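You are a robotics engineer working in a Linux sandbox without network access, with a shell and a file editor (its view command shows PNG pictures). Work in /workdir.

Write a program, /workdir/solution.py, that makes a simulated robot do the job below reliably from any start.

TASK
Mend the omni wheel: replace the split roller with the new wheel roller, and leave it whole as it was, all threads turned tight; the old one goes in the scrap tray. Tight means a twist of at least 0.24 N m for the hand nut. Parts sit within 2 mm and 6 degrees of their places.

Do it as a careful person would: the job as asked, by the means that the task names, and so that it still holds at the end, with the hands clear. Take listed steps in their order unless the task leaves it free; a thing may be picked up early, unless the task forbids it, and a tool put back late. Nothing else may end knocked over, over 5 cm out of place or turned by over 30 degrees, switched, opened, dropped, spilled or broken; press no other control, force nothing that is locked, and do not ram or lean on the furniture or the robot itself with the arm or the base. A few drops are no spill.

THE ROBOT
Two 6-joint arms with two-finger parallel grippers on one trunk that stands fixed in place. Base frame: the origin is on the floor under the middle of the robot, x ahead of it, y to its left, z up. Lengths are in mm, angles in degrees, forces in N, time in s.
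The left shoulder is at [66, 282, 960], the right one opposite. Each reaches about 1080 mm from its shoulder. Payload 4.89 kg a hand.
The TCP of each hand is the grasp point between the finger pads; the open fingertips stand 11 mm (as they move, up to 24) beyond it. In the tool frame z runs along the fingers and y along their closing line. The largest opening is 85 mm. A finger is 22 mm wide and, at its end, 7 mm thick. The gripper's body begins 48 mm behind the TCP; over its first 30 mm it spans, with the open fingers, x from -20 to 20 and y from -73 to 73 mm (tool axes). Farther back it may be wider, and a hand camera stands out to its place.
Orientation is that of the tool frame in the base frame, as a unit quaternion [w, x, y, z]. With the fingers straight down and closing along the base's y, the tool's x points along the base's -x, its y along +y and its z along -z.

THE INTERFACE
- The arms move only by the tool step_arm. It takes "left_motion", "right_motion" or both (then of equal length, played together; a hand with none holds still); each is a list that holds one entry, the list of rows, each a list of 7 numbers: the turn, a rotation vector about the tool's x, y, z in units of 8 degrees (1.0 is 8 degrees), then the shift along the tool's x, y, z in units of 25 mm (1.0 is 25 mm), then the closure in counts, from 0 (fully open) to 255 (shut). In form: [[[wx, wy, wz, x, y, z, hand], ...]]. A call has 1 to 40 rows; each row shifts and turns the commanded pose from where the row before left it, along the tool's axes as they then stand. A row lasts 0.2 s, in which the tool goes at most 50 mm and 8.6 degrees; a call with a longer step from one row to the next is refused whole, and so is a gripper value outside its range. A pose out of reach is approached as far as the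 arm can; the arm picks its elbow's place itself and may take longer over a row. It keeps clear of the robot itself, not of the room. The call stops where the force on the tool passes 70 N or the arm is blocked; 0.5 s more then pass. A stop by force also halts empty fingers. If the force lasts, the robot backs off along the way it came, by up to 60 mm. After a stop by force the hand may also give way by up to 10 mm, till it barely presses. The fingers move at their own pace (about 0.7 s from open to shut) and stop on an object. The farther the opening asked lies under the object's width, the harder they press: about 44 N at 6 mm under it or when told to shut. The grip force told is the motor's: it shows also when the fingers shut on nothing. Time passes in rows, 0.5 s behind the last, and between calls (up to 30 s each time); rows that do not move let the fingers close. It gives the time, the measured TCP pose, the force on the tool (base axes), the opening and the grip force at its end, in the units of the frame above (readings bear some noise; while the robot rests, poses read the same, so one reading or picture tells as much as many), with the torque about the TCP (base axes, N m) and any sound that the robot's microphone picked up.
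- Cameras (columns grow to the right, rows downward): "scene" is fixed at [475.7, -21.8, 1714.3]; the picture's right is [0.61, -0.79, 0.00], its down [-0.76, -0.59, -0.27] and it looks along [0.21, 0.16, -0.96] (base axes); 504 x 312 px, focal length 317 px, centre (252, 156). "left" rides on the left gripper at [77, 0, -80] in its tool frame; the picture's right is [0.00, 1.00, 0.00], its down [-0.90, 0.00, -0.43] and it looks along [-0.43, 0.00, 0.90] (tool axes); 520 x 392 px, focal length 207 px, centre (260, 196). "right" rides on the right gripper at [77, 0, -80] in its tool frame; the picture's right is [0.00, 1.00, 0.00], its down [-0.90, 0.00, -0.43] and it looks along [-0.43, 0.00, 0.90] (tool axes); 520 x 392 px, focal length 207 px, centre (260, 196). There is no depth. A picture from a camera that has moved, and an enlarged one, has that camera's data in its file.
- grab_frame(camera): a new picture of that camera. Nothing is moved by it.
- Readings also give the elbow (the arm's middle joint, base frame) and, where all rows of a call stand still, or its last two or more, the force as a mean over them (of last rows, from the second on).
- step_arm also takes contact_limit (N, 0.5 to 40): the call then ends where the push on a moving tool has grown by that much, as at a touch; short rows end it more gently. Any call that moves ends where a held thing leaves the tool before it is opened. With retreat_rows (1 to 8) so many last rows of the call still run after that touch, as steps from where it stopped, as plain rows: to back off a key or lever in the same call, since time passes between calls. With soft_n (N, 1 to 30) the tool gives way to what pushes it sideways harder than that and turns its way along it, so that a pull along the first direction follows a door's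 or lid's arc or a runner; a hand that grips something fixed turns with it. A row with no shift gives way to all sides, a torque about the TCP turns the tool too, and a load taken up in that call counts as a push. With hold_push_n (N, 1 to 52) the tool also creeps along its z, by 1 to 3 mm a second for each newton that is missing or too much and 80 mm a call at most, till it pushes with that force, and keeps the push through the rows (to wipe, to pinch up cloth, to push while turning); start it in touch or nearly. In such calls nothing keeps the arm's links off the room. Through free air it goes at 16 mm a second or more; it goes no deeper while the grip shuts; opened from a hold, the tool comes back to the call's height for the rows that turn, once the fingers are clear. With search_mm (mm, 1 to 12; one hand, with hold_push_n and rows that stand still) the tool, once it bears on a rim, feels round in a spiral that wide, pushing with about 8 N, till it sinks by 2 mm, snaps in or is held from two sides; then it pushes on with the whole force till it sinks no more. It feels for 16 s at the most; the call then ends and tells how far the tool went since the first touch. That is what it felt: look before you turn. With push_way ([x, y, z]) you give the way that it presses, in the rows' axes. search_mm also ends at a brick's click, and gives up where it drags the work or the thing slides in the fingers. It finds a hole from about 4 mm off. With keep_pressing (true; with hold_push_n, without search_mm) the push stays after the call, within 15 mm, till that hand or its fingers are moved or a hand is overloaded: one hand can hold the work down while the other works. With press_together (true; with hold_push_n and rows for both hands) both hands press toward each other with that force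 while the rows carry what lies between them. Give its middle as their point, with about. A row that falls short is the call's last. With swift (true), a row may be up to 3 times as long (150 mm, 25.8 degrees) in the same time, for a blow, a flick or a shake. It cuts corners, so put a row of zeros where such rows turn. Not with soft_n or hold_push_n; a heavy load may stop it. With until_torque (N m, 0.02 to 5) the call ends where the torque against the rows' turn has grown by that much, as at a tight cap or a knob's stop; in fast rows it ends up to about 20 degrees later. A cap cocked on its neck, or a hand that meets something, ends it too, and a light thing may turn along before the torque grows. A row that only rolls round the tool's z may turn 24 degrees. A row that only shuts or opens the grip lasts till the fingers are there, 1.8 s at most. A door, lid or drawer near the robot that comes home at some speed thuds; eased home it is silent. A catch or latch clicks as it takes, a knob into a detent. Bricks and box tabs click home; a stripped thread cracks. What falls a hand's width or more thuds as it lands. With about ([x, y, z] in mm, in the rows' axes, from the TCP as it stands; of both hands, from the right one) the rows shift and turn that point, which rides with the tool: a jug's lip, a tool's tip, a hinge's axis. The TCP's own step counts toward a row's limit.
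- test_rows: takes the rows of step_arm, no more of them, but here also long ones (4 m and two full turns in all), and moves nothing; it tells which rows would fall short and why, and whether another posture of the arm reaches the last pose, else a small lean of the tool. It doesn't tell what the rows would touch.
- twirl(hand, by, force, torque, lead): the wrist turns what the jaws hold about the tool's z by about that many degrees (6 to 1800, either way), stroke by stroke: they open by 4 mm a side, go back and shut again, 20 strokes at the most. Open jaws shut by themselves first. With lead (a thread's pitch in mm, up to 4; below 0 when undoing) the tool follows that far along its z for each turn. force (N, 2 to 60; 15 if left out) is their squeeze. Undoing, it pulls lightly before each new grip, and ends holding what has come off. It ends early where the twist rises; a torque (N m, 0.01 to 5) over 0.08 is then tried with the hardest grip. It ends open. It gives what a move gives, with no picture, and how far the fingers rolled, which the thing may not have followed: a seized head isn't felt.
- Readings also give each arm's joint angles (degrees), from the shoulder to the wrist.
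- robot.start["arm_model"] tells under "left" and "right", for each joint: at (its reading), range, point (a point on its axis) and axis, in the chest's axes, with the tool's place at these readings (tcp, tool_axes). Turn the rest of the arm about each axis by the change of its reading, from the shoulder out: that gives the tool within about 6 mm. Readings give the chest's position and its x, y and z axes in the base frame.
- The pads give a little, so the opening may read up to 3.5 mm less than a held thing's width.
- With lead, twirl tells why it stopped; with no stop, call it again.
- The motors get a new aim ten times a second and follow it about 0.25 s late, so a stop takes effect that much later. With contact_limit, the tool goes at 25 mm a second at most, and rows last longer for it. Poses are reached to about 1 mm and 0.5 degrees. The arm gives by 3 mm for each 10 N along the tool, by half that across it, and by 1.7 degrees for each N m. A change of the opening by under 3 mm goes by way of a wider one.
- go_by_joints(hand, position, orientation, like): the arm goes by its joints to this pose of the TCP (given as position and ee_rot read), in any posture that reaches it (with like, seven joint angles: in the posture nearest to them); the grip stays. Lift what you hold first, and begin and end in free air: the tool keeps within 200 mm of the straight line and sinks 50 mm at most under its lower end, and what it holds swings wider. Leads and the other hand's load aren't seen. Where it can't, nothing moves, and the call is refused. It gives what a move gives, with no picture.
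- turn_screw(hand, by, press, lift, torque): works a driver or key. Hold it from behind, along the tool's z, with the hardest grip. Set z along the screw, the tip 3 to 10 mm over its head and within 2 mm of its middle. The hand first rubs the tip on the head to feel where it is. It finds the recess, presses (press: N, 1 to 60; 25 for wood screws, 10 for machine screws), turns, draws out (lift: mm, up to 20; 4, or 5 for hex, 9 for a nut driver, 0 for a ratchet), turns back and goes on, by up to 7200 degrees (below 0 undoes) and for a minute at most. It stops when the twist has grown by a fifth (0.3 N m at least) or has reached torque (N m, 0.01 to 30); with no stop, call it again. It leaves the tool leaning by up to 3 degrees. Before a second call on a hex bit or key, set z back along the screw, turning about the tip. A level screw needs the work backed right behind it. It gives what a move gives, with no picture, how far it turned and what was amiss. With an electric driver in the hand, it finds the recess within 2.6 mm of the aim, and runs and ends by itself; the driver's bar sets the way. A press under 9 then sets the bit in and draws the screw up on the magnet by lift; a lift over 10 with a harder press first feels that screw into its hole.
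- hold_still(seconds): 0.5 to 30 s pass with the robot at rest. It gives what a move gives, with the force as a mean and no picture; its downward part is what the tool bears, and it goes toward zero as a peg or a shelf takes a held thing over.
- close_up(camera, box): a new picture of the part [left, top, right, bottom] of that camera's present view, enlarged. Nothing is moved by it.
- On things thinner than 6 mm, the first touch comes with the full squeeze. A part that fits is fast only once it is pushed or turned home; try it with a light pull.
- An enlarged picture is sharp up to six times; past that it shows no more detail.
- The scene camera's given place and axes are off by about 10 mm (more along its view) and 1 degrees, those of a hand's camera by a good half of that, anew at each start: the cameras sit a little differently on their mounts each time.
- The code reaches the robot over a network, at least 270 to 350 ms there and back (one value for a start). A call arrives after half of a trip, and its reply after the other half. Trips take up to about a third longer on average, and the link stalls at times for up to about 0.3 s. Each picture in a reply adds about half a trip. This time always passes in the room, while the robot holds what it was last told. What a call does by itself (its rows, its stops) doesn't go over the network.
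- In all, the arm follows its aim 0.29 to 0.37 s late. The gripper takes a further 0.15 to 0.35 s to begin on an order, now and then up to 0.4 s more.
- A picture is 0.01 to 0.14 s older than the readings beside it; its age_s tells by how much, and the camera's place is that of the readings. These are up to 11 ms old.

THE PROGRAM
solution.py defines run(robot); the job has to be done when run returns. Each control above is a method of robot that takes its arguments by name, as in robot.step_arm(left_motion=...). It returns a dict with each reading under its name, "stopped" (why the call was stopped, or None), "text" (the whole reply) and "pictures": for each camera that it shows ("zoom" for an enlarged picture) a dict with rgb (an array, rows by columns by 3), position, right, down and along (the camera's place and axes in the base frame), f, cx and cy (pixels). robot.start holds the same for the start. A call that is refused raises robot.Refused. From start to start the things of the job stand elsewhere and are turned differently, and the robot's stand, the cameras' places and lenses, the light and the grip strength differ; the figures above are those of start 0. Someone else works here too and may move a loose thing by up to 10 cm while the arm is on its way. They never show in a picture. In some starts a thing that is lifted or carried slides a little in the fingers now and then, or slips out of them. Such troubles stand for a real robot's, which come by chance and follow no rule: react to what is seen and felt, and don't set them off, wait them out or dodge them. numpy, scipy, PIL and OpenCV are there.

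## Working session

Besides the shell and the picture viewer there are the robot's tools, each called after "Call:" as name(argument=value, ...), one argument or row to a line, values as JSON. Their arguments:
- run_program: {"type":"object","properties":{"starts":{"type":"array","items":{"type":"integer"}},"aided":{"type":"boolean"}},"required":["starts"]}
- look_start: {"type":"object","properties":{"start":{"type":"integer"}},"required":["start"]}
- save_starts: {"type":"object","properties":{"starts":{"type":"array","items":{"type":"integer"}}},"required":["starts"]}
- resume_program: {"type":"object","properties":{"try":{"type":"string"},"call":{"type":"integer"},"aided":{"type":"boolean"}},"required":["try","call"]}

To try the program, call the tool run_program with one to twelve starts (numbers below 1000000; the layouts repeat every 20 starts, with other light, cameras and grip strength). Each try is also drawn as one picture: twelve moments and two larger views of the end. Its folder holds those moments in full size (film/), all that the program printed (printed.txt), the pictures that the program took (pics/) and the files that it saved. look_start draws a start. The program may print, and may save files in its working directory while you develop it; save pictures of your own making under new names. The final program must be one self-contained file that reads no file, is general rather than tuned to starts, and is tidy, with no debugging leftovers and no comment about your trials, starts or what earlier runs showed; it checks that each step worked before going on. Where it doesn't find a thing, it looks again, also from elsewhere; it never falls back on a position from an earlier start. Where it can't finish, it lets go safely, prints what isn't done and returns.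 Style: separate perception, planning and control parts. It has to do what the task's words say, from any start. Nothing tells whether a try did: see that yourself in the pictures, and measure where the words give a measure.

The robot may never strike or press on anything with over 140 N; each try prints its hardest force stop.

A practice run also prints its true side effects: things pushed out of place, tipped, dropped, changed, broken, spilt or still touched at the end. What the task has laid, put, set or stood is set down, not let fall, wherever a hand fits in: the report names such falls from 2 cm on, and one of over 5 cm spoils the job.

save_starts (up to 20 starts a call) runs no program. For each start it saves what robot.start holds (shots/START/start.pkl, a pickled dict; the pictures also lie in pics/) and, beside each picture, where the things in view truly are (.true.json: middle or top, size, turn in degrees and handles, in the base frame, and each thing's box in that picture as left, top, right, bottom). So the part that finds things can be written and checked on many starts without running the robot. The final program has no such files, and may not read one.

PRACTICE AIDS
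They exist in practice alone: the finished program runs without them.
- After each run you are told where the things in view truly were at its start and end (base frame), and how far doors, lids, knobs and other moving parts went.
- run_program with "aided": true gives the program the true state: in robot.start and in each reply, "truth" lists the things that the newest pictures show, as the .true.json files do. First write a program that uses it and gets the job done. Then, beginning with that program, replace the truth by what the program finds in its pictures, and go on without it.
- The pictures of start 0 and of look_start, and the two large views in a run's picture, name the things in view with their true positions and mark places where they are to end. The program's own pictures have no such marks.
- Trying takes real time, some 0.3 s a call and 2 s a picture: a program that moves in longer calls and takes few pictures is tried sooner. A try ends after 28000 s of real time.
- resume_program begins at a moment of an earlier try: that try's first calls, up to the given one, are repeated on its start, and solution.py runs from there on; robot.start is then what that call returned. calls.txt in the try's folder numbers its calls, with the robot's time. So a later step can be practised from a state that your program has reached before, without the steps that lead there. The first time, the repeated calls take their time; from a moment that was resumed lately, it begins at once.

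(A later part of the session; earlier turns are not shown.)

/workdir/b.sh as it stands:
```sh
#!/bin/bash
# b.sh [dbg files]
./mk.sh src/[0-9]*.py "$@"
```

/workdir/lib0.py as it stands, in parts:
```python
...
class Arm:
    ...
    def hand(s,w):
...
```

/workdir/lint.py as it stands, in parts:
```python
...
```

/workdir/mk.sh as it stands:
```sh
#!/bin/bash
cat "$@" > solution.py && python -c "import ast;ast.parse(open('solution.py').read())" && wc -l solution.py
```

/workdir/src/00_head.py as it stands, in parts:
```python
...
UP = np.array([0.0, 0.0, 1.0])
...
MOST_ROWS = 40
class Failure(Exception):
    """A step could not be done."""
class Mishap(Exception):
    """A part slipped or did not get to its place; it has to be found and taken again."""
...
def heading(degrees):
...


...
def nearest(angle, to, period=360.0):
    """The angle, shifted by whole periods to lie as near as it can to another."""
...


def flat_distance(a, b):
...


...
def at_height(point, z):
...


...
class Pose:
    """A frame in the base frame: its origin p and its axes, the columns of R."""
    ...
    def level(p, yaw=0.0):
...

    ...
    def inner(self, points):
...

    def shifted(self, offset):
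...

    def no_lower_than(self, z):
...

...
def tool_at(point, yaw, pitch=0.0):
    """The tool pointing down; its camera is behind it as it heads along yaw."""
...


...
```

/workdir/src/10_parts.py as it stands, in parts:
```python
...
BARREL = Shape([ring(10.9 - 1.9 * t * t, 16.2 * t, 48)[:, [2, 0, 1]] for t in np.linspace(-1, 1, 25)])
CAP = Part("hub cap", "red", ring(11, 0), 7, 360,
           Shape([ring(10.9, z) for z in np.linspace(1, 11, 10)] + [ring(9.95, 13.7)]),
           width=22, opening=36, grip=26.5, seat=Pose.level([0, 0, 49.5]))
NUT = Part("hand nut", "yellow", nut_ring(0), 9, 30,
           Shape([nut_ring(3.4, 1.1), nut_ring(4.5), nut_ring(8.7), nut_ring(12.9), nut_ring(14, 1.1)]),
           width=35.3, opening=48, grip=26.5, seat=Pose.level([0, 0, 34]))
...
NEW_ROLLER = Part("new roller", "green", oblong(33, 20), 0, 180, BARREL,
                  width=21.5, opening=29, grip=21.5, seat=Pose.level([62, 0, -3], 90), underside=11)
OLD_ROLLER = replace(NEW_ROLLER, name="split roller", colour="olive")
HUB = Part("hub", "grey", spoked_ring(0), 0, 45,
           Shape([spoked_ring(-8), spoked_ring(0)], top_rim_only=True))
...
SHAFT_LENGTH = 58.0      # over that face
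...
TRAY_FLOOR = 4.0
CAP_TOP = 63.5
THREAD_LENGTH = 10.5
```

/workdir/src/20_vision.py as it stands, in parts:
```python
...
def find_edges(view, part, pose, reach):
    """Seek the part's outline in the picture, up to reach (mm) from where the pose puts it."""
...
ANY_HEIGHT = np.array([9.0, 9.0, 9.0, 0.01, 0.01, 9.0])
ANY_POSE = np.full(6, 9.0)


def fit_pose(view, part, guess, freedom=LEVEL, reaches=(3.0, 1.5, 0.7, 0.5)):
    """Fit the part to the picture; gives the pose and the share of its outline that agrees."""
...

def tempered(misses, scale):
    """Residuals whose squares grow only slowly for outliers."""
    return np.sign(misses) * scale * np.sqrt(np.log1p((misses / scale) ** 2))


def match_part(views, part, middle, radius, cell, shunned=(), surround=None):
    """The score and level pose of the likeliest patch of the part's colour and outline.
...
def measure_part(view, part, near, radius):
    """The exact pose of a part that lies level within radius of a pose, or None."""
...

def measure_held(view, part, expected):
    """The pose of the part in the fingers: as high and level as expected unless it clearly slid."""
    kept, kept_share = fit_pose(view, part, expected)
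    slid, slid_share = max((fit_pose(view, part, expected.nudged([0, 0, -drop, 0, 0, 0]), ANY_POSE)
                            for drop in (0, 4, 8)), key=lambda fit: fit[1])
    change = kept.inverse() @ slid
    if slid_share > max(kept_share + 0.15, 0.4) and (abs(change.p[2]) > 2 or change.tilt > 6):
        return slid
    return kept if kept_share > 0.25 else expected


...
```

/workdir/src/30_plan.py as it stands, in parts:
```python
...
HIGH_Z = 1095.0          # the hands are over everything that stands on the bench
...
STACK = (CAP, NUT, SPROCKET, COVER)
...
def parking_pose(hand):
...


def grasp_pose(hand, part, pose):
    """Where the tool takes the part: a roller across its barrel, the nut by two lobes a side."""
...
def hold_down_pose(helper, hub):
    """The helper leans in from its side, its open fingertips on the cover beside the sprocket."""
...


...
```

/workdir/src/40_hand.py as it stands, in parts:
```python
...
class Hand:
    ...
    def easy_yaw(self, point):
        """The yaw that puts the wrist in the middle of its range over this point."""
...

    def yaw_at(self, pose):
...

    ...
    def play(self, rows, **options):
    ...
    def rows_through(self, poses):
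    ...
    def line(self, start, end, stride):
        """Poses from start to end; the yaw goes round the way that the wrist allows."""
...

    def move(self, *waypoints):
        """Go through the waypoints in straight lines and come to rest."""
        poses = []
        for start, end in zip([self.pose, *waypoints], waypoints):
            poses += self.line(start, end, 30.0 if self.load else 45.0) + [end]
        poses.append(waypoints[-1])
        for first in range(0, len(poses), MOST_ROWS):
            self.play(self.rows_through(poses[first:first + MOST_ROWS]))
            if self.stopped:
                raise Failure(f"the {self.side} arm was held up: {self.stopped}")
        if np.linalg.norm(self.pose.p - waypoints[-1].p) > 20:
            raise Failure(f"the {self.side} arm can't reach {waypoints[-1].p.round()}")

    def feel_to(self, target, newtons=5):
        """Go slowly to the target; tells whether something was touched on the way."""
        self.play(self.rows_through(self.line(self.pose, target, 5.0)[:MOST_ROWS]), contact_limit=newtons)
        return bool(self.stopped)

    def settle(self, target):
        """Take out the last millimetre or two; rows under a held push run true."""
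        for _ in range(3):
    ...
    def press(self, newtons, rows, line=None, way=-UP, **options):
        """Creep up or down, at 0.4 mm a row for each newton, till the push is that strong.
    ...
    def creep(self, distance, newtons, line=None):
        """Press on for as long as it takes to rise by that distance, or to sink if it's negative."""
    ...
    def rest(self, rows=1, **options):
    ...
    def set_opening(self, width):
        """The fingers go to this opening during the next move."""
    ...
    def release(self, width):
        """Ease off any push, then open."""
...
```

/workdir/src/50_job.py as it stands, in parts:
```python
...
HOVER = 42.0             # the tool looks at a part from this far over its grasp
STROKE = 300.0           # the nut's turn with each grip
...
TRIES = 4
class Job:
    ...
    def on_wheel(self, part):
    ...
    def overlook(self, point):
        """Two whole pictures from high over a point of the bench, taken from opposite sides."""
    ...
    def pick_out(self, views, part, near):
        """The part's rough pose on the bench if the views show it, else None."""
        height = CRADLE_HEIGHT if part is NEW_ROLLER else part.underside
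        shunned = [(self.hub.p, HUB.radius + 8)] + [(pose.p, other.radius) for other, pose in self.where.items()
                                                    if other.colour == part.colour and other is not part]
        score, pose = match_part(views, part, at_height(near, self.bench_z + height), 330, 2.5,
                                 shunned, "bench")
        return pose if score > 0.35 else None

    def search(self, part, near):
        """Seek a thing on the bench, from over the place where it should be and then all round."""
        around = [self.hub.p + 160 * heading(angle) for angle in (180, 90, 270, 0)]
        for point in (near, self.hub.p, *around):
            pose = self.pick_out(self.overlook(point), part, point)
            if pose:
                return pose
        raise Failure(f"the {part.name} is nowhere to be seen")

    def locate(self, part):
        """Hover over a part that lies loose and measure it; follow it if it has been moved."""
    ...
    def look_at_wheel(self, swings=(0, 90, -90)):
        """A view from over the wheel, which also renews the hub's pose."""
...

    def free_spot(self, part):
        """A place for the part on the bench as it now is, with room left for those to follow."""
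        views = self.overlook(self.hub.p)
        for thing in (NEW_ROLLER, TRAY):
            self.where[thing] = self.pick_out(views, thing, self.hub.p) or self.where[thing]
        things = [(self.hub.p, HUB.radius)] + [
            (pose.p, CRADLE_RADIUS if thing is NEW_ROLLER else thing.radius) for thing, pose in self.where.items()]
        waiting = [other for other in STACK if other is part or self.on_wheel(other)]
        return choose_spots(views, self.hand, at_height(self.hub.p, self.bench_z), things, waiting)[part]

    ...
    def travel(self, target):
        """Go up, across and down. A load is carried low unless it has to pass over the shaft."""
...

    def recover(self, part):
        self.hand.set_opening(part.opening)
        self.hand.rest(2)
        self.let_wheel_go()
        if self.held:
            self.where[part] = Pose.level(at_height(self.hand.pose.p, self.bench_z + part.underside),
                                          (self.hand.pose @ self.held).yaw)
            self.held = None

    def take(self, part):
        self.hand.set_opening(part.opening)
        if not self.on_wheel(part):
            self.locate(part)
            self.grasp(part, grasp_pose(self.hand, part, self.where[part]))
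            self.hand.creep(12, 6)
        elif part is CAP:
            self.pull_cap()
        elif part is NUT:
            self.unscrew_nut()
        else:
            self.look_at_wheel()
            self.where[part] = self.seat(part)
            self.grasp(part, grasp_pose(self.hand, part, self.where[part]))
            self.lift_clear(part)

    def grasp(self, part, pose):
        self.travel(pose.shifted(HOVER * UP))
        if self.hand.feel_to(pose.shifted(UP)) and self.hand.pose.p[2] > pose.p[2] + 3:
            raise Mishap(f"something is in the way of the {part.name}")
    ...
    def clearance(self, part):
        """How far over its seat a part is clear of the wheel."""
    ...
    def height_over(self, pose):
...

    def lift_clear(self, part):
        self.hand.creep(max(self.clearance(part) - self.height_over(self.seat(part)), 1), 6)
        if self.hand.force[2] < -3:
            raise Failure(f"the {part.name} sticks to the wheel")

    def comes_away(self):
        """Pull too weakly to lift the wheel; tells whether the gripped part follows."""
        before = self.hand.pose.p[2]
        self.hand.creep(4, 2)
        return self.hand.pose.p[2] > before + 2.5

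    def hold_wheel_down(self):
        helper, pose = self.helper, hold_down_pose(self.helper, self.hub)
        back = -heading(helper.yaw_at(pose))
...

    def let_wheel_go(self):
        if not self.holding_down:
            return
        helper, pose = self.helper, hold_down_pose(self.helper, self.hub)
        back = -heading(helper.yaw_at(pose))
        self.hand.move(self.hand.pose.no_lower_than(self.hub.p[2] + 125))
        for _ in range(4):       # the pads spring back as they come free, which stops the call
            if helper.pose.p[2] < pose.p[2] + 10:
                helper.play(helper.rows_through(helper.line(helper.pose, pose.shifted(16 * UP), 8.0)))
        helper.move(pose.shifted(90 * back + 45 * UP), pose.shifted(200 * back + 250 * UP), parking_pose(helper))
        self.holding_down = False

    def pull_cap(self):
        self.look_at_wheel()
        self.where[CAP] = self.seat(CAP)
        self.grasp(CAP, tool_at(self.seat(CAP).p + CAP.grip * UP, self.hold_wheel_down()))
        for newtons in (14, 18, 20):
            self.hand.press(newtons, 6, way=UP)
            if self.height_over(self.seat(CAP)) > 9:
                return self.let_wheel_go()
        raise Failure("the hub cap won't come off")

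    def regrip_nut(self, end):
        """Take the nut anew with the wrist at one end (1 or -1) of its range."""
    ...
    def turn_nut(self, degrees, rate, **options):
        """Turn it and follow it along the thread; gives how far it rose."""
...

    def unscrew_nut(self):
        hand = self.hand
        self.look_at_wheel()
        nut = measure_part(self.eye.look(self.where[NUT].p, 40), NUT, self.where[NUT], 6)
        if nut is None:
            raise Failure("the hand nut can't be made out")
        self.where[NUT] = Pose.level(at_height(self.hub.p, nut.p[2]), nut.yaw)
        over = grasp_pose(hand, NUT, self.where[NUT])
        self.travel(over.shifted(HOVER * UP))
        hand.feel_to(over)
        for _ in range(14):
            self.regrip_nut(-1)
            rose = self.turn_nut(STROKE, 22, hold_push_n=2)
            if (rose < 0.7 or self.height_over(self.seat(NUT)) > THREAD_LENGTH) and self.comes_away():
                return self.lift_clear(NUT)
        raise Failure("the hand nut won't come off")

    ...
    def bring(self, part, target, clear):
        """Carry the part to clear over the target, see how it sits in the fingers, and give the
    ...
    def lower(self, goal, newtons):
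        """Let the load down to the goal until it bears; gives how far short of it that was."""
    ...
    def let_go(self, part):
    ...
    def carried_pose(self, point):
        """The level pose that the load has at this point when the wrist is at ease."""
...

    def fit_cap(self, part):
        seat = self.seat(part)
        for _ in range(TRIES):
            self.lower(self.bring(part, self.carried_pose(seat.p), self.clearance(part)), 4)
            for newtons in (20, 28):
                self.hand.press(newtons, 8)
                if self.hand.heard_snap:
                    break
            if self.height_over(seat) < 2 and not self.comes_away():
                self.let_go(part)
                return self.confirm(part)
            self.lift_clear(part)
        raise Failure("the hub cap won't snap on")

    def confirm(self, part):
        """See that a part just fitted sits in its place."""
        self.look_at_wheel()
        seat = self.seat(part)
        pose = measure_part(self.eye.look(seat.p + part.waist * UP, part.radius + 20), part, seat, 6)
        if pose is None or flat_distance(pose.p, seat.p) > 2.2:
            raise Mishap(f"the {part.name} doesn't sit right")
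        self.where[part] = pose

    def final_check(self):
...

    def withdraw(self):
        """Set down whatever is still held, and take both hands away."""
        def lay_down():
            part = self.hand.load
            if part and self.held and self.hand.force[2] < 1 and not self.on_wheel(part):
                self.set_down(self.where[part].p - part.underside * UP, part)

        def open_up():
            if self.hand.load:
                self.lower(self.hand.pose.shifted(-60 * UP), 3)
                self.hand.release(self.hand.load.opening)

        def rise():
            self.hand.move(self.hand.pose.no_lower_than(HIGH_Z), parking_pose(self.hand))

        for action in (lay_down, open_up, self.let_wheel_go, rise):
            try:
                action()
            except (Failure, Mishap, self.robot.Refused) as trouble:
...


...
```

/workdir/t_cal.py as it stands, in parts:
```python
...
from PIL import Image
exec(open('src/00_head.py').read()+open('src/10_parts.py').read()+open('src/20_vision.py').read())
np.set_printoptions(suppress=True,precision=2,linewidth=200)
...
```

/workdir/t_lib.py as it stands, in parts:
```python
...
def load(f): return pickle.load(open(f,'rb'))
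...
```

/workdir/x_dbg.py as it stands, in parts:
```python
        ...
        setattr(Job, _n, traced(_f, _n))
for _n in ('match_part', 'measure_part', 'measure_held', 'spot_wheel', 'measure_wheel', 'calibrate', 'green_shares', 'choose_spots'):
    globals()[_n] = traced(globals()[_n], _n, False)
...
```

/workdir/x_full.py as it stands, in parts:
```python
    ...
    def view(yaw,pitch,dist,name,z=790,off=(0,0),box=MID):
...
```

```bash
cd /workdir && cat > ev.py <<'EOF'
# ev.py runprefix : one compact line of events per start
import sys,re,glob,numpy as np
NOM={'hub cap':19.0,'hand nut':19.5,'drive sprocket':22.0,'wheel cover':23.5,'split roller':21.5,'wheel roller':21.5}
for d in sorted(glob.glob(f'runs/{sys.argv[1]}_start*'),key=lambda s:int(s.split('start')[1])):
    out=[]; part=''; last=''; twist=[]
    for l in open(d+'/log.txt'):
        m=re.match(r'\s*(\d+)\s+([\d.]+) (.*)',l)
        if not m: out.append(l.strip()[:120]); continue
        n,s=m[1],m[3].strip()
        k=re.search(r'HELD (.*) intool \[(.*)\] y\S+ t(\S+)',s)
        if k:
            p=np.array(k[2].split(),float); t=float(k[3]) if 'roller' not in k[1] else 0
            if abs(p[0])>1.8 or abs(p[2]-NOM.get(k[1],0))>1.6 or t>2: out.append(f'{n}:SLID {k[1]} {p} t{k[3]}')
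        k=re.search(r'measure_held \S+ (.*) <\[(.*?)\] y\S+ t(\S+)> => <\[(.*?)\] y\S+ t(\S+)>',s)
        if k:
            dd=np.array(k[4].split(),float)-np.array(k[2].split(),float)
            if np.linalg.norm(dd)>1.8 or float(k[5])>2: out.append(f'{n}:seen {k[1]} d{dd.round(1)} t{k[5]}')
        if s.startswith('> bring'): part=s[8:].split(' <')[0]
        if s.startswith('> fit_') or s.startswith('> set_down') or s.startswith('> scrap '): last=s.split()[1]
        k=re.match(r'< lower\s+=> (\S+)',s)
        if k and part:
            v=float(k[1]); e={'fit_nut':10.3,'fit_cap':1.2}.get(last,0)
            if abs(v-e)>1.2: out.append(f'{n}:short {part} {v}')
        if s.startswith('!!'):
            msg=s.split(' ',3)[3][:70]
            if not(out and out[-1].endswith(msg)): out.append(f'{n}:!!{s.split()[1]} {msg}')
        if s.startswith('< measure_part') and s.split('=>')[1].strip().startswith('None'): out.append(f"{n}:notseen {s.split(' <')[0].split(' ',3)[3]}")
        if 'search_mm' in s: out.append(f'{n}:spiral')
        if 'REFUSED' in s: out.append(f'{n}:{s[:100]}')
        k=re.search(r'heard: ([a-z ,]+)',s)
        if k and k[1].strip().split()[0] not in('pop','snap'): out.append(f'{n}:heard {k[1][:20]}')
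        k=re.search(r'Tz=(\S+)',s)
        if k: twist.append(float(k[1]))
    print(d.split('_')[1],f'T={max(twist):.2f}',' | '.join(out))
EOF
python ev.py 019 | grep -v "overlook the left"; python ev.py 018; grep -h HELD runs/019_start{7,11}/log.txt | sed 's/.*HELD//' | paste - - 
```

```text
start5 T=0.57 194:SLID wheel roller [-1.1 -0.1 23.3] t15 | 195:SLID wheel roller [-1.1 -0.1 23.3] t15 | 330:!!lift_clear the hub cap sticks to the wheel | 331:!!bring the left arm was held up: stopped in row 15 (left hand): the force on  | 334:short hub cap 74.4
start7 T=0.49 
start8 T=0.51 52:!!bring the hub cap is not in the fingers | 55:notseen hub cap
start11 T=0.51 
start14 T=0.52 125:SLID hand nut [-0.2  0.  21.4] t0 | 332:!!lift_clear the hub cap sticks to the wheel | 333:!!bring the left arm was held up: stopped in row 13 (left hand): the force on  | 336:short hub cap 72.9
start1 T=0.46 
start6 T=0.48 222:notseen sprocket
start13 T=0.49 190:seen new roller d[-0.9 -0.2  0.9] t5.5 | 194:short new roller 11.25 | 200:short new roller 2.05 | 241:notseen hand nut | 341:!!final_check a roller is missing from the wheel
 hub cap intool [ 0.   0.7 20.3] y-30.0 t0	 hand nut intool [ 0.6 -0.3 20.9] y-31.0 t0
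 drive sprocket intool [ 0.3  0.3 21.9] y-143.0 t0	 wheel cover intool [ 0.4 -0.4 24.4] y-133.0 t0
 split roller intool [-0.2  0.4 21.8] y-38.0 t20	 split roller intool [-0.5 -0.2 21.4] y-66.0 t14
 wheel roller intool [ 0.   0.2 21.8] y92.0 t14	 wheel roller intool [ 0.   0.2 21.8] y92.0 t14
 wheel cover intool [ 0.5 -0.2 23.9] y-133.0 t0	 drive sprocket intool [-0.   0.  22.9] y-133.0 t0
 hand nut intool [-0.   0.2 20.2] y-40.0 t0	 hub cap intool [-0.3  0.1 19.8] y-27.0 t0
 hub cap intool [-0.  -0.  19.7] y-24.0 t0	 hand nut intool [ 0.1 -0.3 20.3] y-45.0 t0
 drive sprocket intool [-0.4  0.3 21.9] y-123.0 t0	 wheel cover intool [-1.   0.5 23. ] y-128.0 t0
 split roller intool [-0.5  0.3 21.4] y-33.0 t22	 split roller intool [-0.6  0.2 21.4] y-29.0 t17
 wheel roller intool [-0.1  0.2 21.8] y91.0 t15	 wheel roller intool [-0.1  0.2 21.8] y91.0 t15
 wheel cover intool [ 0.4 -0.5 23.3] y-133.0 t0	 drive sprocket intool [-0.2 -0.1 22.1] y-134.0 t0
 hand nut intool [ 0.4 -0.4 20.5] y-36.0 t0	 hub cap intool [-0.5  0.4 19.4] y-25.0 t0
```

```bash
cd /workdir && cat > ed.py <<'EOF'
import re
def sub(f,a,b):
    s=open(f).read(); assert s.count(a)==1,(f,a,s.count(a)); open(f,'w').write(s.replace(a,b))
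def func(f,name,text):
    """replace a def (any indent) by text"""
    s=open(f).read(); m=list(re.finditer(rf'^( *)def {name}\(',s,re.M)); assert len(m)==1,(name,len(m)); m=m[0]
    ind=len(m[1]); lines=s[m.start():].split('\n'); k=1
    while k<len(lines) and (not lines[k].strip() or len(lines[k])-len(lines[k].lstrip())>ind): k+=1
    while not lines[k-1].strip(): k-=1
    open(f,'w').write(s[:m.start()]+text.strip('\n')+'\n'+'\n'.join(lines[k:]))
G,P,V,PL,H,J=('src/'+n+'.py' for n in('00_head','10_parts','20_vision','30_plan','40_hand','50_job'))
EOF
python - <<'EOF'
from ed import *
sub(P,'CAP_TOP = 63.5','CAP_TOP = 64.2')
func(H,'move','''
    def move(self, *waypoints):
        """Go through the waypoints in straight lines and come to rest."""
        stride, poses = 30.0 if self.load else 45.0, []
        for start, end in zip([self.pose, *waypoints], waypoints):
            poses += self.line(start, end, stride) + [end]
        poses.append(waypoints[-1])
        for _ in range(10):
            batch, poses = poses[:MOST_ROWS], poses[MOST_ROWS:]
            self.play(self.rows_through(batch))
            if self.stopped and "left the tool" not in self.stopped:
                raise Failure(f"the {self.side} arm was held up: {self.stopped}")
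            if self.stopped:     # fingers that spring back from a touch also end a call
                reached = np.argmin([np.linalg.norm(pose.p - self.pose.p) for pose in batch])
                poses = self.line(self.pose, batch[reached], stride) + batch[reached + 1:] + poses
            if not poses:
                break
        if np.linalg.norm(self.pose.p - waypoints[-1].p) > 20:
            raise Failure(f"the {self.side} arm can't reach {waypoints[-1].p.round()}")
''')
func(J,'let_wheel_go','''
    def let_wheel_go(self):
        if self.holding_down:
            pose = hold_down_pose(self.helper, self.hub)
            back = -heading(self.helper.yaw_at(pose))
            self.hand.move(self.hand.pose.no_lower_than(self.hub.p[2] + 125))
            self.helper.move(pose.shifted(16 * UP), pose.shifted(90 * back + 45 * UP),
                             pose.shifted(200 * back + 250 * UP), parking_pose(self.helper))
            self.holding_down = False
''')
func(J,'comes_away','''
    def comes_away(self):
        """Pull too weakly to lift the wheel; tells whether the gripped part follows."""
        self.hand.press(1, 3)
        before = self.hand.pose.p[2]
        self.hand.creep(5, 2)
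        return self.hand.pose.p[2] > before + 3.5 and self.hand.force[2] > -2.3
''')
func(J,'lift_clear','''
    def lift_clear(self, part):
        """Draw a part up out of the wheel; if the wheel comes along, let both down again."""
        start = self.hand.pose
        for step in (3, 70, 70):
            missing = self.clearance(part) - self.height_over(self.seat(part))
            if missing > 0:
                self.hand.creep(min(missing, step), 6)
            if self.hand.force[2] < -2.6:
                self.lower(start, 3)
                self.let_go(part)
                raise Mishap(f"the {part.name} sticks to the wheel")
''')
func(J,'fit_cap','''
    def fit_cap(self, part):
        seat = self.seat(part)
        for _ in range(TRIES):
            self.lower(self.bring(part, self.carried_pose(seat.p), self.clearance(part)), 4)
            for newtons in (20, 28):
                self.hand.press(newtons, 8)
                if self.hand.heard_snap:
                    break
            if self.hand.heard_snap or (self.height_over(seat) < 2 and not self.comes_away()):
                self.let_go(part)
                return self.confirm(part)
            self.lift_clear(part)
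        raise Failure("the hub cap won't snap on")
''')
func(J,'withdraw','''
    def withdraw(self):
        """Let whatever is still held down until it bears, and take both hands away."""
        def let_down():
            if self.hand.load:
                self.lower(tool_at(at_height(self.hand.pose.p, self.bench_z + 20), self.hand.yaw), 4)
                self.hand.release(self.hand.load.opening)

        def rise():
            self.hand.move(self.hand.pose.no_lower_than(HIGH_Z), parking_pose(self.hand))

        for action in (let_down, self.let_wheel_go, rise):
            try:
                action()
            except (Failure, Mishap, self.robot.Refused) as trouble:
                print(f"while withdrawing: {trouble}")
''')
sub(V,'ANY_POSE = np.full(6, 9.0)\n','ON_SHAFT = np.array([0.3, 0.3, 9.0, 0.01, 0.01, 9.0])\nANY_POSE = np.full(6, 9.0)\n')
sub(V,'def measure_held(','''def measure_fitted(view, part, seat, reach):
    """The pose of a part that is at its seat or up to reach over it, or None."""
    yaws = np.arange(0, part.period, 7.5) if part.period <= 45 else [0.0]
    guesses = [Pose.level(seat.p + height * UP, seat.yaw + yaw)
               for height in np.arange(0, reach, 4) for yaw in yaws]
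    likeliest = sorted(guesses, key=lambda guess: -agreement(view, part, guess, 2.0))[:4]
    pose, share = max((fit_pose(view, part, guess, ON_SHAFT) for guess in likeliest), key=lambda fit: fit[1])
    if share < 0.4 or flat_distance(pose.p, seat.p) > 3 or pose.p[2] < seat.p[2] - 3:
        return None
    return Pose.level(pose.p, nearest(pose.yaw, seat.yaw, part.period))


def measure_held(''')
sub(V,'def tempered(','''def agreement(view, part, pose, reach):
    """How much of the part's outline has an edge near it, nearer ones counting for more."""
    edges = find_edges(view, part, pose, reach)
    misses = edges.misses(view, pose) * np.linalg.norm(pose.p - view.camera.p) / view.f
    return float(np.sum(1 - np.minimum(abs(misses) / reach, 1)) / edges.sought)


def tempered(''')
EOF
cat > t6.py <<'EOF'
exec(open('t_lib.py').read())
# every look_at_wheel view: which stack parts does measure_fitted see, and how high
for run in sys.argv[1:]:
    L=open(f'runs/{run}/log.txt').read().split('\n')
    hub=[re.search(r'green_shares.*<\[(.*?)\] y(\S+)',l) for l in L]; hub=[m for m in hub if m][0]
    hub=Pose.level(np.array(hub[1].split(),float),float(hub[2]))
    for l in L:
        m=re.search(r'@ view (\d+) \[.*\] 88 ',l)
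        if not m: continue
        v=V(run,m[1]); out=[]; t=time.time()
        tr={x['name']:x for x in v.truth if 'centre' in x}
        sp=[x for x in v.truth if x['name']=='wheel hub' or (x['name']=='wheel cover' and flat_distance(x['centre'],hub.p)<3)]
        for part in STACK:
            seat=hub@part.seat; p=measure_fitted(v,part,seat,SHAFT_LENGTH+2-part.seat.p[2] if part is not CAP else 10)
            out.append(f"{part.name[-4:]}:"+('-' if p is None else f"{p.p[2]-seat.p[2]:+.1f}/{flat_distance(p.p,seat.p):.1f}"))
        print(run[4:],m[1],*out,f'{time.time()-t:.1f}s')
EOF
python t6.py 019_start7 018_start13
```

```text
start7 16  cap:-0.9/0.1  nut:-0.6/0.1 cket:-1.0/0.2 over:-0.1/0.3 0.9s
start7 21  cap:-  nut:-0.7/0.1 cket:-0.8/0.2 over:-0.1/0.2 0.7s
start7 27  cap:-  nut:- cket:-0.9/0.3 over:+0.1/0.3 0.7s
start7 32  cap:-  nut:- cket:- over:-0.1/0.2 0.8s
start7 35  cap:-  nut:- cket:- over:- 0.8s
start7 42  cap:-  nut:- cket:- over:- 0.7s
start7 46  cap:-  nut:- cket:-1.0/0.2 over:+0.1/0.1 0.7s
start7 50  cap:-  nut:- cket:-1.1/0.3 over:+0.1/0.3 0.7s
start7 54  cap:-  nut:-0.6/0.2 cket:-0.6/0.2 over:+0.0/0.1 0.7s
start7 58  cap:-0.9/0.1  nut:-0.7/0.1 cket:-0.9/0.2 over:-0.2/0.1 0.7s
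start7 60  cap:-0.6/0.1  nut:-0.5/0.2 cket:-0.7/0.3 over:+0.1/0.3 0.7s
start7 61  cap:-0.7/0.0  nut:-0.2/0.1 cket:-0.7/0.3 over:-0.0/0.1 0.7s
start7 62  cap:-0.5/0.1  nut:-0.4/0.1 cket:-1.1/0.2 over:+0.1/0.3 0.7s
start13 16  cap:-0.5/0.2  nut:-0.0/0.2 cket:-0.6/0.3 over:-0.4/0.0 0.7s
start13 21  cap:-  nut:-0.7/0.4 cket:-0.5/0.3 over:-0.5/0.2 0.7s
start13 27  cap:-  nut:- cket:-0.9/0.3 over:-0.5/0.3 0.7s
start13 32  cap:-  nut:- cket:- over:-0.5/0.2 0.7s
start13 35  cap:-  nut:- cket:- over:- 0.7s
start13 45  cap:-  nut:- cket:- over:- 0.6s
start13 49  cap:-  nut:- cket:- over:-0.6/0.5 0.6s
start13 53  cap:-  nut:- cket:-1.6/0.2 over:-0.6/0.4 0.7s
start13 60  cap:-  nut:-0.6/0.4 cket:- over:-0.3/0.2 0.7s
start13 64  cap:-0.8/0.1  nut:-0.4/0.2 cket:-0.9/0.2 over:-0.6/0.3 1.0s
start13 66  cap:-1.0/0.1  nut:-0.6/0.1 cket:-1.1/0.1 over:-0.7/0.4 1.1s
```

```bash
cd /workdir && grep -h "TRUE drive sprocket" runs/018_start6/log.txt | sed 's/.*view/view/'; grep -h "TRUE hand nut" runs/018_start13/log.txt | sed 's/.*view/view/'; python lg.py 018_start6 233 238 1 | cut -c1-150; cat > t7.py <<'EOF'
exec(open('t_lib.py').read())
for run in sys.argv[1:]:
    L=open(f'runs/{run}/log.txt').read().split('\n')
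    hub=[re.search(r'green_shares.*<\[(.*?)\] y(\S+).*=> \[(.*)\] \[',l) for l in L]; hub=[m for m in hub if m][0]
    hub=Pose.level(np.array(hub[1].split(),float),float(hub[2])+45*np.argmin(np.array(hub[3].split(),float)))
    out=[]
    for l in L:
        m=re.search(r'@ view (\d+) \[.*\] 88 ',l)
        if not m: continue
        v=V(run,m[1]); o=''
        for part in (OLD_ROLLER,NEW_ROLLER):
            seat=hub@part.seat; p=measure_fitted(v,part,seat,20)
            o+=('/-' if p is None else f"/{p.p[2]-seat.p[2]:+.1f},{fit_pose(v,part,p,ON_SHAFT)[1]:.2f}")
        out.append(m[1]+o)
    print(run[4:],*out)
EOF
python t7.py 019_start7 018_start13 019_start8 019_start11
```

```text
view 28 [664.11  34.24 764.1 ] 42.00 TRUE drive sprocket [664.0, 34.0, 770.0] y-134.0 t0
view 29 [663.95  33.82 740.1 ] 56.00 TRUE drive sprocket [664.0, 33.0, 748.0] y-134.0 t0
view 49 [663.81  33.72 740.1 ] 56.00 TRUE drive sprocket [704.0, 69.0, 748.0] y-135.0 t0
view 52 [703.81  66.22 740.1 ] 56.00 TRUE drive sprocket [704.0, 69.0, 748.0] y-135.0 t0
view 53 [544.21  85.12 833.4 ] 42.00 TRUE drive sprocket [545.0, 85.0, 839.0] y-134.0 t0
view 22 [ 544.86 -324.45  802.36] 40 TRUE hand nut [545.0, -325.0, 808.0] y-180.0 t0
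view 23 [ 612.2  -436.88  773.36] 31.85 TRUE hand nut [612.0, -436.0, 769.0] y-91.0 t0
view 24 [ 613.38 -436.4   741.36] 45.85 TRUE hand nut [613.0, -437.0, 747.0] y-91.0 t0
view 58 [ 650.15 -354.3   741.36] 45.85 TRUE hand nut [651.0, -354.0, 747.0] y-90.0 t0
view 59 [ 544.66 -324.51  842.96] 31.85 TRUE hand nut [545.0, -325.0, 840.0] y-79.0 t0
view 61 [ 544.67 -324.28  811.36] 37.85 TRUE hand nut [545.0, -325.0, 808.0] y-103.0 t0
233 563.0 . l8 g255 {push6} p=[703.8 68.9 790.8] y-18.4 F=[ 1.3 1.4 -0.1] Tz=-0.01 w=29.8
233 563.0 > fit_on_square sprocket
233 563.0 > slide_on sprocket <[544.22 85.8 785.1 ] y1.2 t0.0> 2.50
233 563.0 > bring sprocket <[544.22 85.8 785.1 ] y1.2 t0.0> 47.00
234 566.8 . l14 g255 p=[544. 85.1 861.6] y-16.8 F=[ 0. 0.4 -0.5] Tz=0.02 w=29.8
235 566.8 @ view 53 [544.21 85.12 833.4 ] 42.00 TRUE drive sprocket [545.0, 85.0, 839.0] y-134.0 t0
235 566.8 < measure_held view53 sprocket <[544.21 85.12 831.4 ] y1.1 t0.0> => <[544.47 85.22 831.4 ] y0.8 t0.0>
236 573.3 . l24 g255 {push6} p=[544. 85.5 819.2] y-16.4 F=[ 2. -3. 0.4] Tz=0.01 w=29.8
237 575.5 . l6 g255 {push6} p=[544.4 85.3 815.3] y-16.4 F=[ 0.3 -2.3 3.8] Tz=-0.01 w=29.8
237 575.5 < lower => -0.01
237 575.5 < slide_on => True
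238 577.4 . l4 g255 {push1} p=[544.3 85.3 815.3] y-16.4 F=[ 1.4 -2.6 3.1] Tz=-0.03 w=29.8
start7 16/-/- 21/+3.1,0.56/- 27/+16.1,0.60/- 32/+15.1,0.61/- 35/+8.9,0.58/- 42/+8.4,0.65/+6.3,0.83 46/+16.5,0.61/+8.7,0.43 50/+15.9,0.56/+8.8,0.44 54/-/- 58/-/- 60/-/- 61/-/- 62/-/-
start13 16/+6.7,0.54/- 21/+6.1,0.52/- 27/+3.7,0.49/- 32/+3.0,0.49/- 35/-2.7,0.50/- 45/-0.3,0.57/-1.1,0.82 49/+3.4,0.49/-1.7,0.71 53/+3.4,0.51/-1.5,0.68 60/-/+6.2,0.43 64/-/+5.7,0.43 66/-/+5.1,0.45
start8 16/+9.1,0.43/- 25/-/- 31/+16.7,0.57/- 36/+15.1,0.60/- 39/+8.7,0.58/- 47/+7.9,0.62/+6.1,0.83 51/+12.4,0.51/+6.5,0.48 55/+11.0,0.52/+5.7,0.48 59/-/- 63/-/- 65/-/- 66/-/- 67/-/-
start11 16/-/-0.1,0.41 21/-/-0.7,0.47 27/+11.6,0.56/- 32/+11.5,0.54/- 35/+7.0,0.58/- 42/+5.8,0.64/+3.6,0.88 46/+11.7,0.57/+4.4,0.51 50/+5.5,0.55/+3.3,0.74 54/-/- 58/+0.4,0.41/- 60/-/- 61/-/- 62/-/-
```

```bash
cd /workdir && python - <<'EOF'
from ed import *
sub(V,'''    yaws = np.arange(0, part.period, 7.5) if part.period <= 45 else [0.0]
    guesses = [Pose.level(seat.p + height''','''    yaws = [0.0] if part is CAP else np.arange(0, part.period, 7.5)
    guesses = [Pose.level(seat.p + height''')
sub(V,"def measure_fitted(view, part, seat, reach):\n    \"\"\"The pose of a part that is at its seat or up to reach over it, or None.\"\"\"","def measure_on_shaft(view, part, seat):\n    \"\"\"The pose of a part that is on the shaft, at its seat or higher, or None.\"\"\"")
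sub(V,"for height in np.arange(0, reach, 4) for yaw in yaws]","for height in np.arange(0, SHAFT_LENGTH + 1 - part.seat.p[2], 4) for yaw in yaws]")
sub(V,'''    return Pose.level(pose.p, nearest(pose.yaw, seat.yaw, part.period))
''','''    height = pose.p[2] if pose.p[2] > seat.p[2] + 2 else seat.p[2]
    return Pose.level(at_height(seat.p, height), nearest(pose.yaw, seat.yaw, part.period))
''')
func(J,'search','''
    def search(self, part, near):
        """Seek a thing on the bench, from over the place where it should be and then all round."""
        around = [self.hub.p + 160 * heading(angle) for angle in (180, 90, 270, 0)]
        for point in (near, self.hub.p, *around):
            pose = self.pick_out(self.overlook(point), part, point)
            if pose:
                return pose
        raise Failure(f"the {part.name} is nowhere to be seen")
''')
sub(J,'''                                 shunned, "bench")
        return pose if score > 0.35 else None''','''                                 shunned, "bench")
        yaw = nearest(pose.yaw, self.where.get(part, pose).yaw, part.period)
        return Pose.level(pose.p, yaw) if score > 0.35 else None''')
sub(J,'''    def free_spot(self, part):''','''    def find_in_wheel(self, part):
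        """The part's pose if it is on the shaft or, for a roller, in the bay; else None."""
        if part.shape is not BARREL:
            poses = (measure_on_shaft(self.look_at_wheel((swing, swing + 20)), part, self.seat(part))
                     for swing in (0, 90))
            return next(filter(None, poses), None)
        to_bay = self.hand.sign * nearest(self.hub.yaw + 180 - self.hand.easy_yaw(self.hub.p), 0)
        view = self.look_at_wheel((np.clip(to_bay, -150, 150), 0))
        score, pose = match_part([view], part, self.seat(part).p, 10, 1.0)
        if score < 0.35:
            return None
        return measure_part(view, part, self.seat(part), 10) if part is NEW_ROLLER else self.seat(part)

    def free_spot(self, part):''')
func(J,'recover','''
    def recover(self, part):
        """Open the hand and see where the part has got to."""
        last = self.hand.pose @ self.held if self.held else self.where[part]
        self.held = None
        self.hand.set_opening(part.opening)
        self.hand.rest(2)
        self.let_wheel_go()
        self.where[part] = Pose.level(at_height(last.p, self.bench_z + part.underside), last.yaw)
        self.where[part] = self.find_in_wheel(part) or self.search(part, last.p)
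''')
func(J,'take','''
    def take(self, part):
        self.hand.set_opening(part.opening)
        if not self.on_wheel(part):
            self.locate(part)
            self.grasp(part, grasp_pose(self.hand, part, self.where[part]))
            return self.hand.creep(12, 6)
        pose = self.find_in_wheel(part)
        if pose is None:
            raise Mishap(f"the {part.name} is not in the wheel")
        self.where[part] = pose
        if part is CAP:
            self.pull_cap()
        elif part is NUT:
            self.unscrew_nut()
        else:
            self.grasp(part, grasp_pose(self.hand, part, pose))
        self.lift_clear(part)
''')
func(J,'pull_cap','''
    def pull_cap(self):
        self.grasp(CAP, tool_at(self.where[CAP].p + CAP.grip * UP, self.hold_wheel_down()))
        for newtons in (14, 18, 20):
            self.hand.press(newtons, 6, way=UP)
            if self.height_over(self.seat(CAP)) > 9:
                return self.let_wheel_go()
        raise Failure("the hub cap won't come off")
''')
func(J,'unscrew_nut','''
    def unscrew_nut(self):
        over = grasp_pose(self.hand, NUT, self.where[NUT])
        self.travel(over.shifted(HOVER * UP))
        self.hand.feel_to(over)
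        for _ in range(14):
            self.regrip_nut(-1)
            rose = self.turn_nut(STROKE, 22, hold_push_n=2)
            if (rose < 0.7 or self.height_over(self.seat(NUT)) > THREAD_LENGTH) and self.comes_away():
                return
        raise Failure("the hand nut won't come off")
''')
func(J,'confirm','''
    def confirm(self, part):
        """Let go of a part just fitted and see that it sits in its place."""
        self.let_go(part)
        pose = self.find_in_wheel(part)
        if pose is None or np.linalg.norm(pose.p - self.seat(part).p) > 2.2:
            raise Mishap(f"the {part.name} doesn't sit right")
        self.where[part] = pose
''')
s=open(J).read()
s,n=re.subn(r' *self\.let_go\(part\)\n( *return self\.confirm\(part\))',r'\1',s); print(n); open(J,'w').write(s)
sub('x_dbg.py',"'measure_held',","'measure_held', 'measure_on_shaft',")
EOF
cat > t7.py <<'EOF'
exec(open('t_lib.py').read())
for run in sys.argv[1:]:
    L=open(f'runs/{run}/log.txt').read().split('\n')
    hub=[re.search(r'green_shares.*<\[(.*?)\] y(\S+).*=> \[(.*)\] \[',l) for l in L]; hub=[m for m in hub if m][0]
    hub=Pose.level(np.array(hub[1].split(),float),float(hub[2])+45*np.argmin(np.array(hub[3].split(),float)))
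    out=[]
    for l in L:
        m=re.search(r'@ view (\d+) \[.*\] 88 ',l)
        if not m: continue
        v=V(run,m[1]); o=''
        if len(out) not in (4,5): out.append(''); continue
        hb,_=fit_pose(v,HUB,hub,reaches=(4.0, 2.0, 1.0, 0.5))
        for part in (OLD_ROLLER,NEW_ROLLER):
            seat=hb@part.seat; sc,p=match_part([v],part,seat.p,10,1.0); q=measure_part(v,part,seat,10)
            o+=f" {part.name[:3]} {sc:.2f} "+('-' if q is None else str(seat.inner(q.p)[:2]))
        out.append(m[1]+o)
    print(run[4:],*out)
EOF
python t7.py 019_start7 018_start13 019_start8 019_start11 019_start5 018_start1 018_start6; ./b.sh x_dbg.py && python lint.py
```

```text
4
start7     35 spl 0.70 [ 0.41 -0.28] new 0.00 - 42 spl 0.07 [ 0.34 -0.03] new 0.95 [0.22 0.02]       
start13     35 spl 0.75 [-0.1  -0.24] new 0.00 - 45 spl 0.11 [-0.19 -0.01] new 0.96 [-0.2  0. ]     
start8     39 spl 0.70 [0.24 0.45] new 0.00 - 47 spl 0.06 [ 0.51 -0.04] new 0.94 [ 0.3  -0.04]       
start11     35 spl 0.72 [-0.42 -0.41] new 0.00 [-0.03 -0.34] 42 spl 0.13 [0.29 0.26] new 0.95 [0.32 0.28]       
start5     35 spl 0.73 [ 0.04 -0.25] new 0.00 - 42 spl 0.07 [ 0.66 -0.26] new 0.94 [ 0.5  -0.22]   
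start1     35 spl 0.72 [0.43 0.23] new 0.00 - 42 spl 0.05 [0.78 0.28] new 0.95 [0.65 0.32]     
start6     35 spl 0.70 [-0.63  0.36] new 0.00 [0.07 0.56] 43 spl 0.09 [-0.64  0.06] new 0.94 [-0.27  0.06]     
1419 solution.py
undefined set()
unused {'_', '__init__', '__getattr__', '__matmul__', 'TRUE_NAME'}
no such attr set()
longest line 230
```

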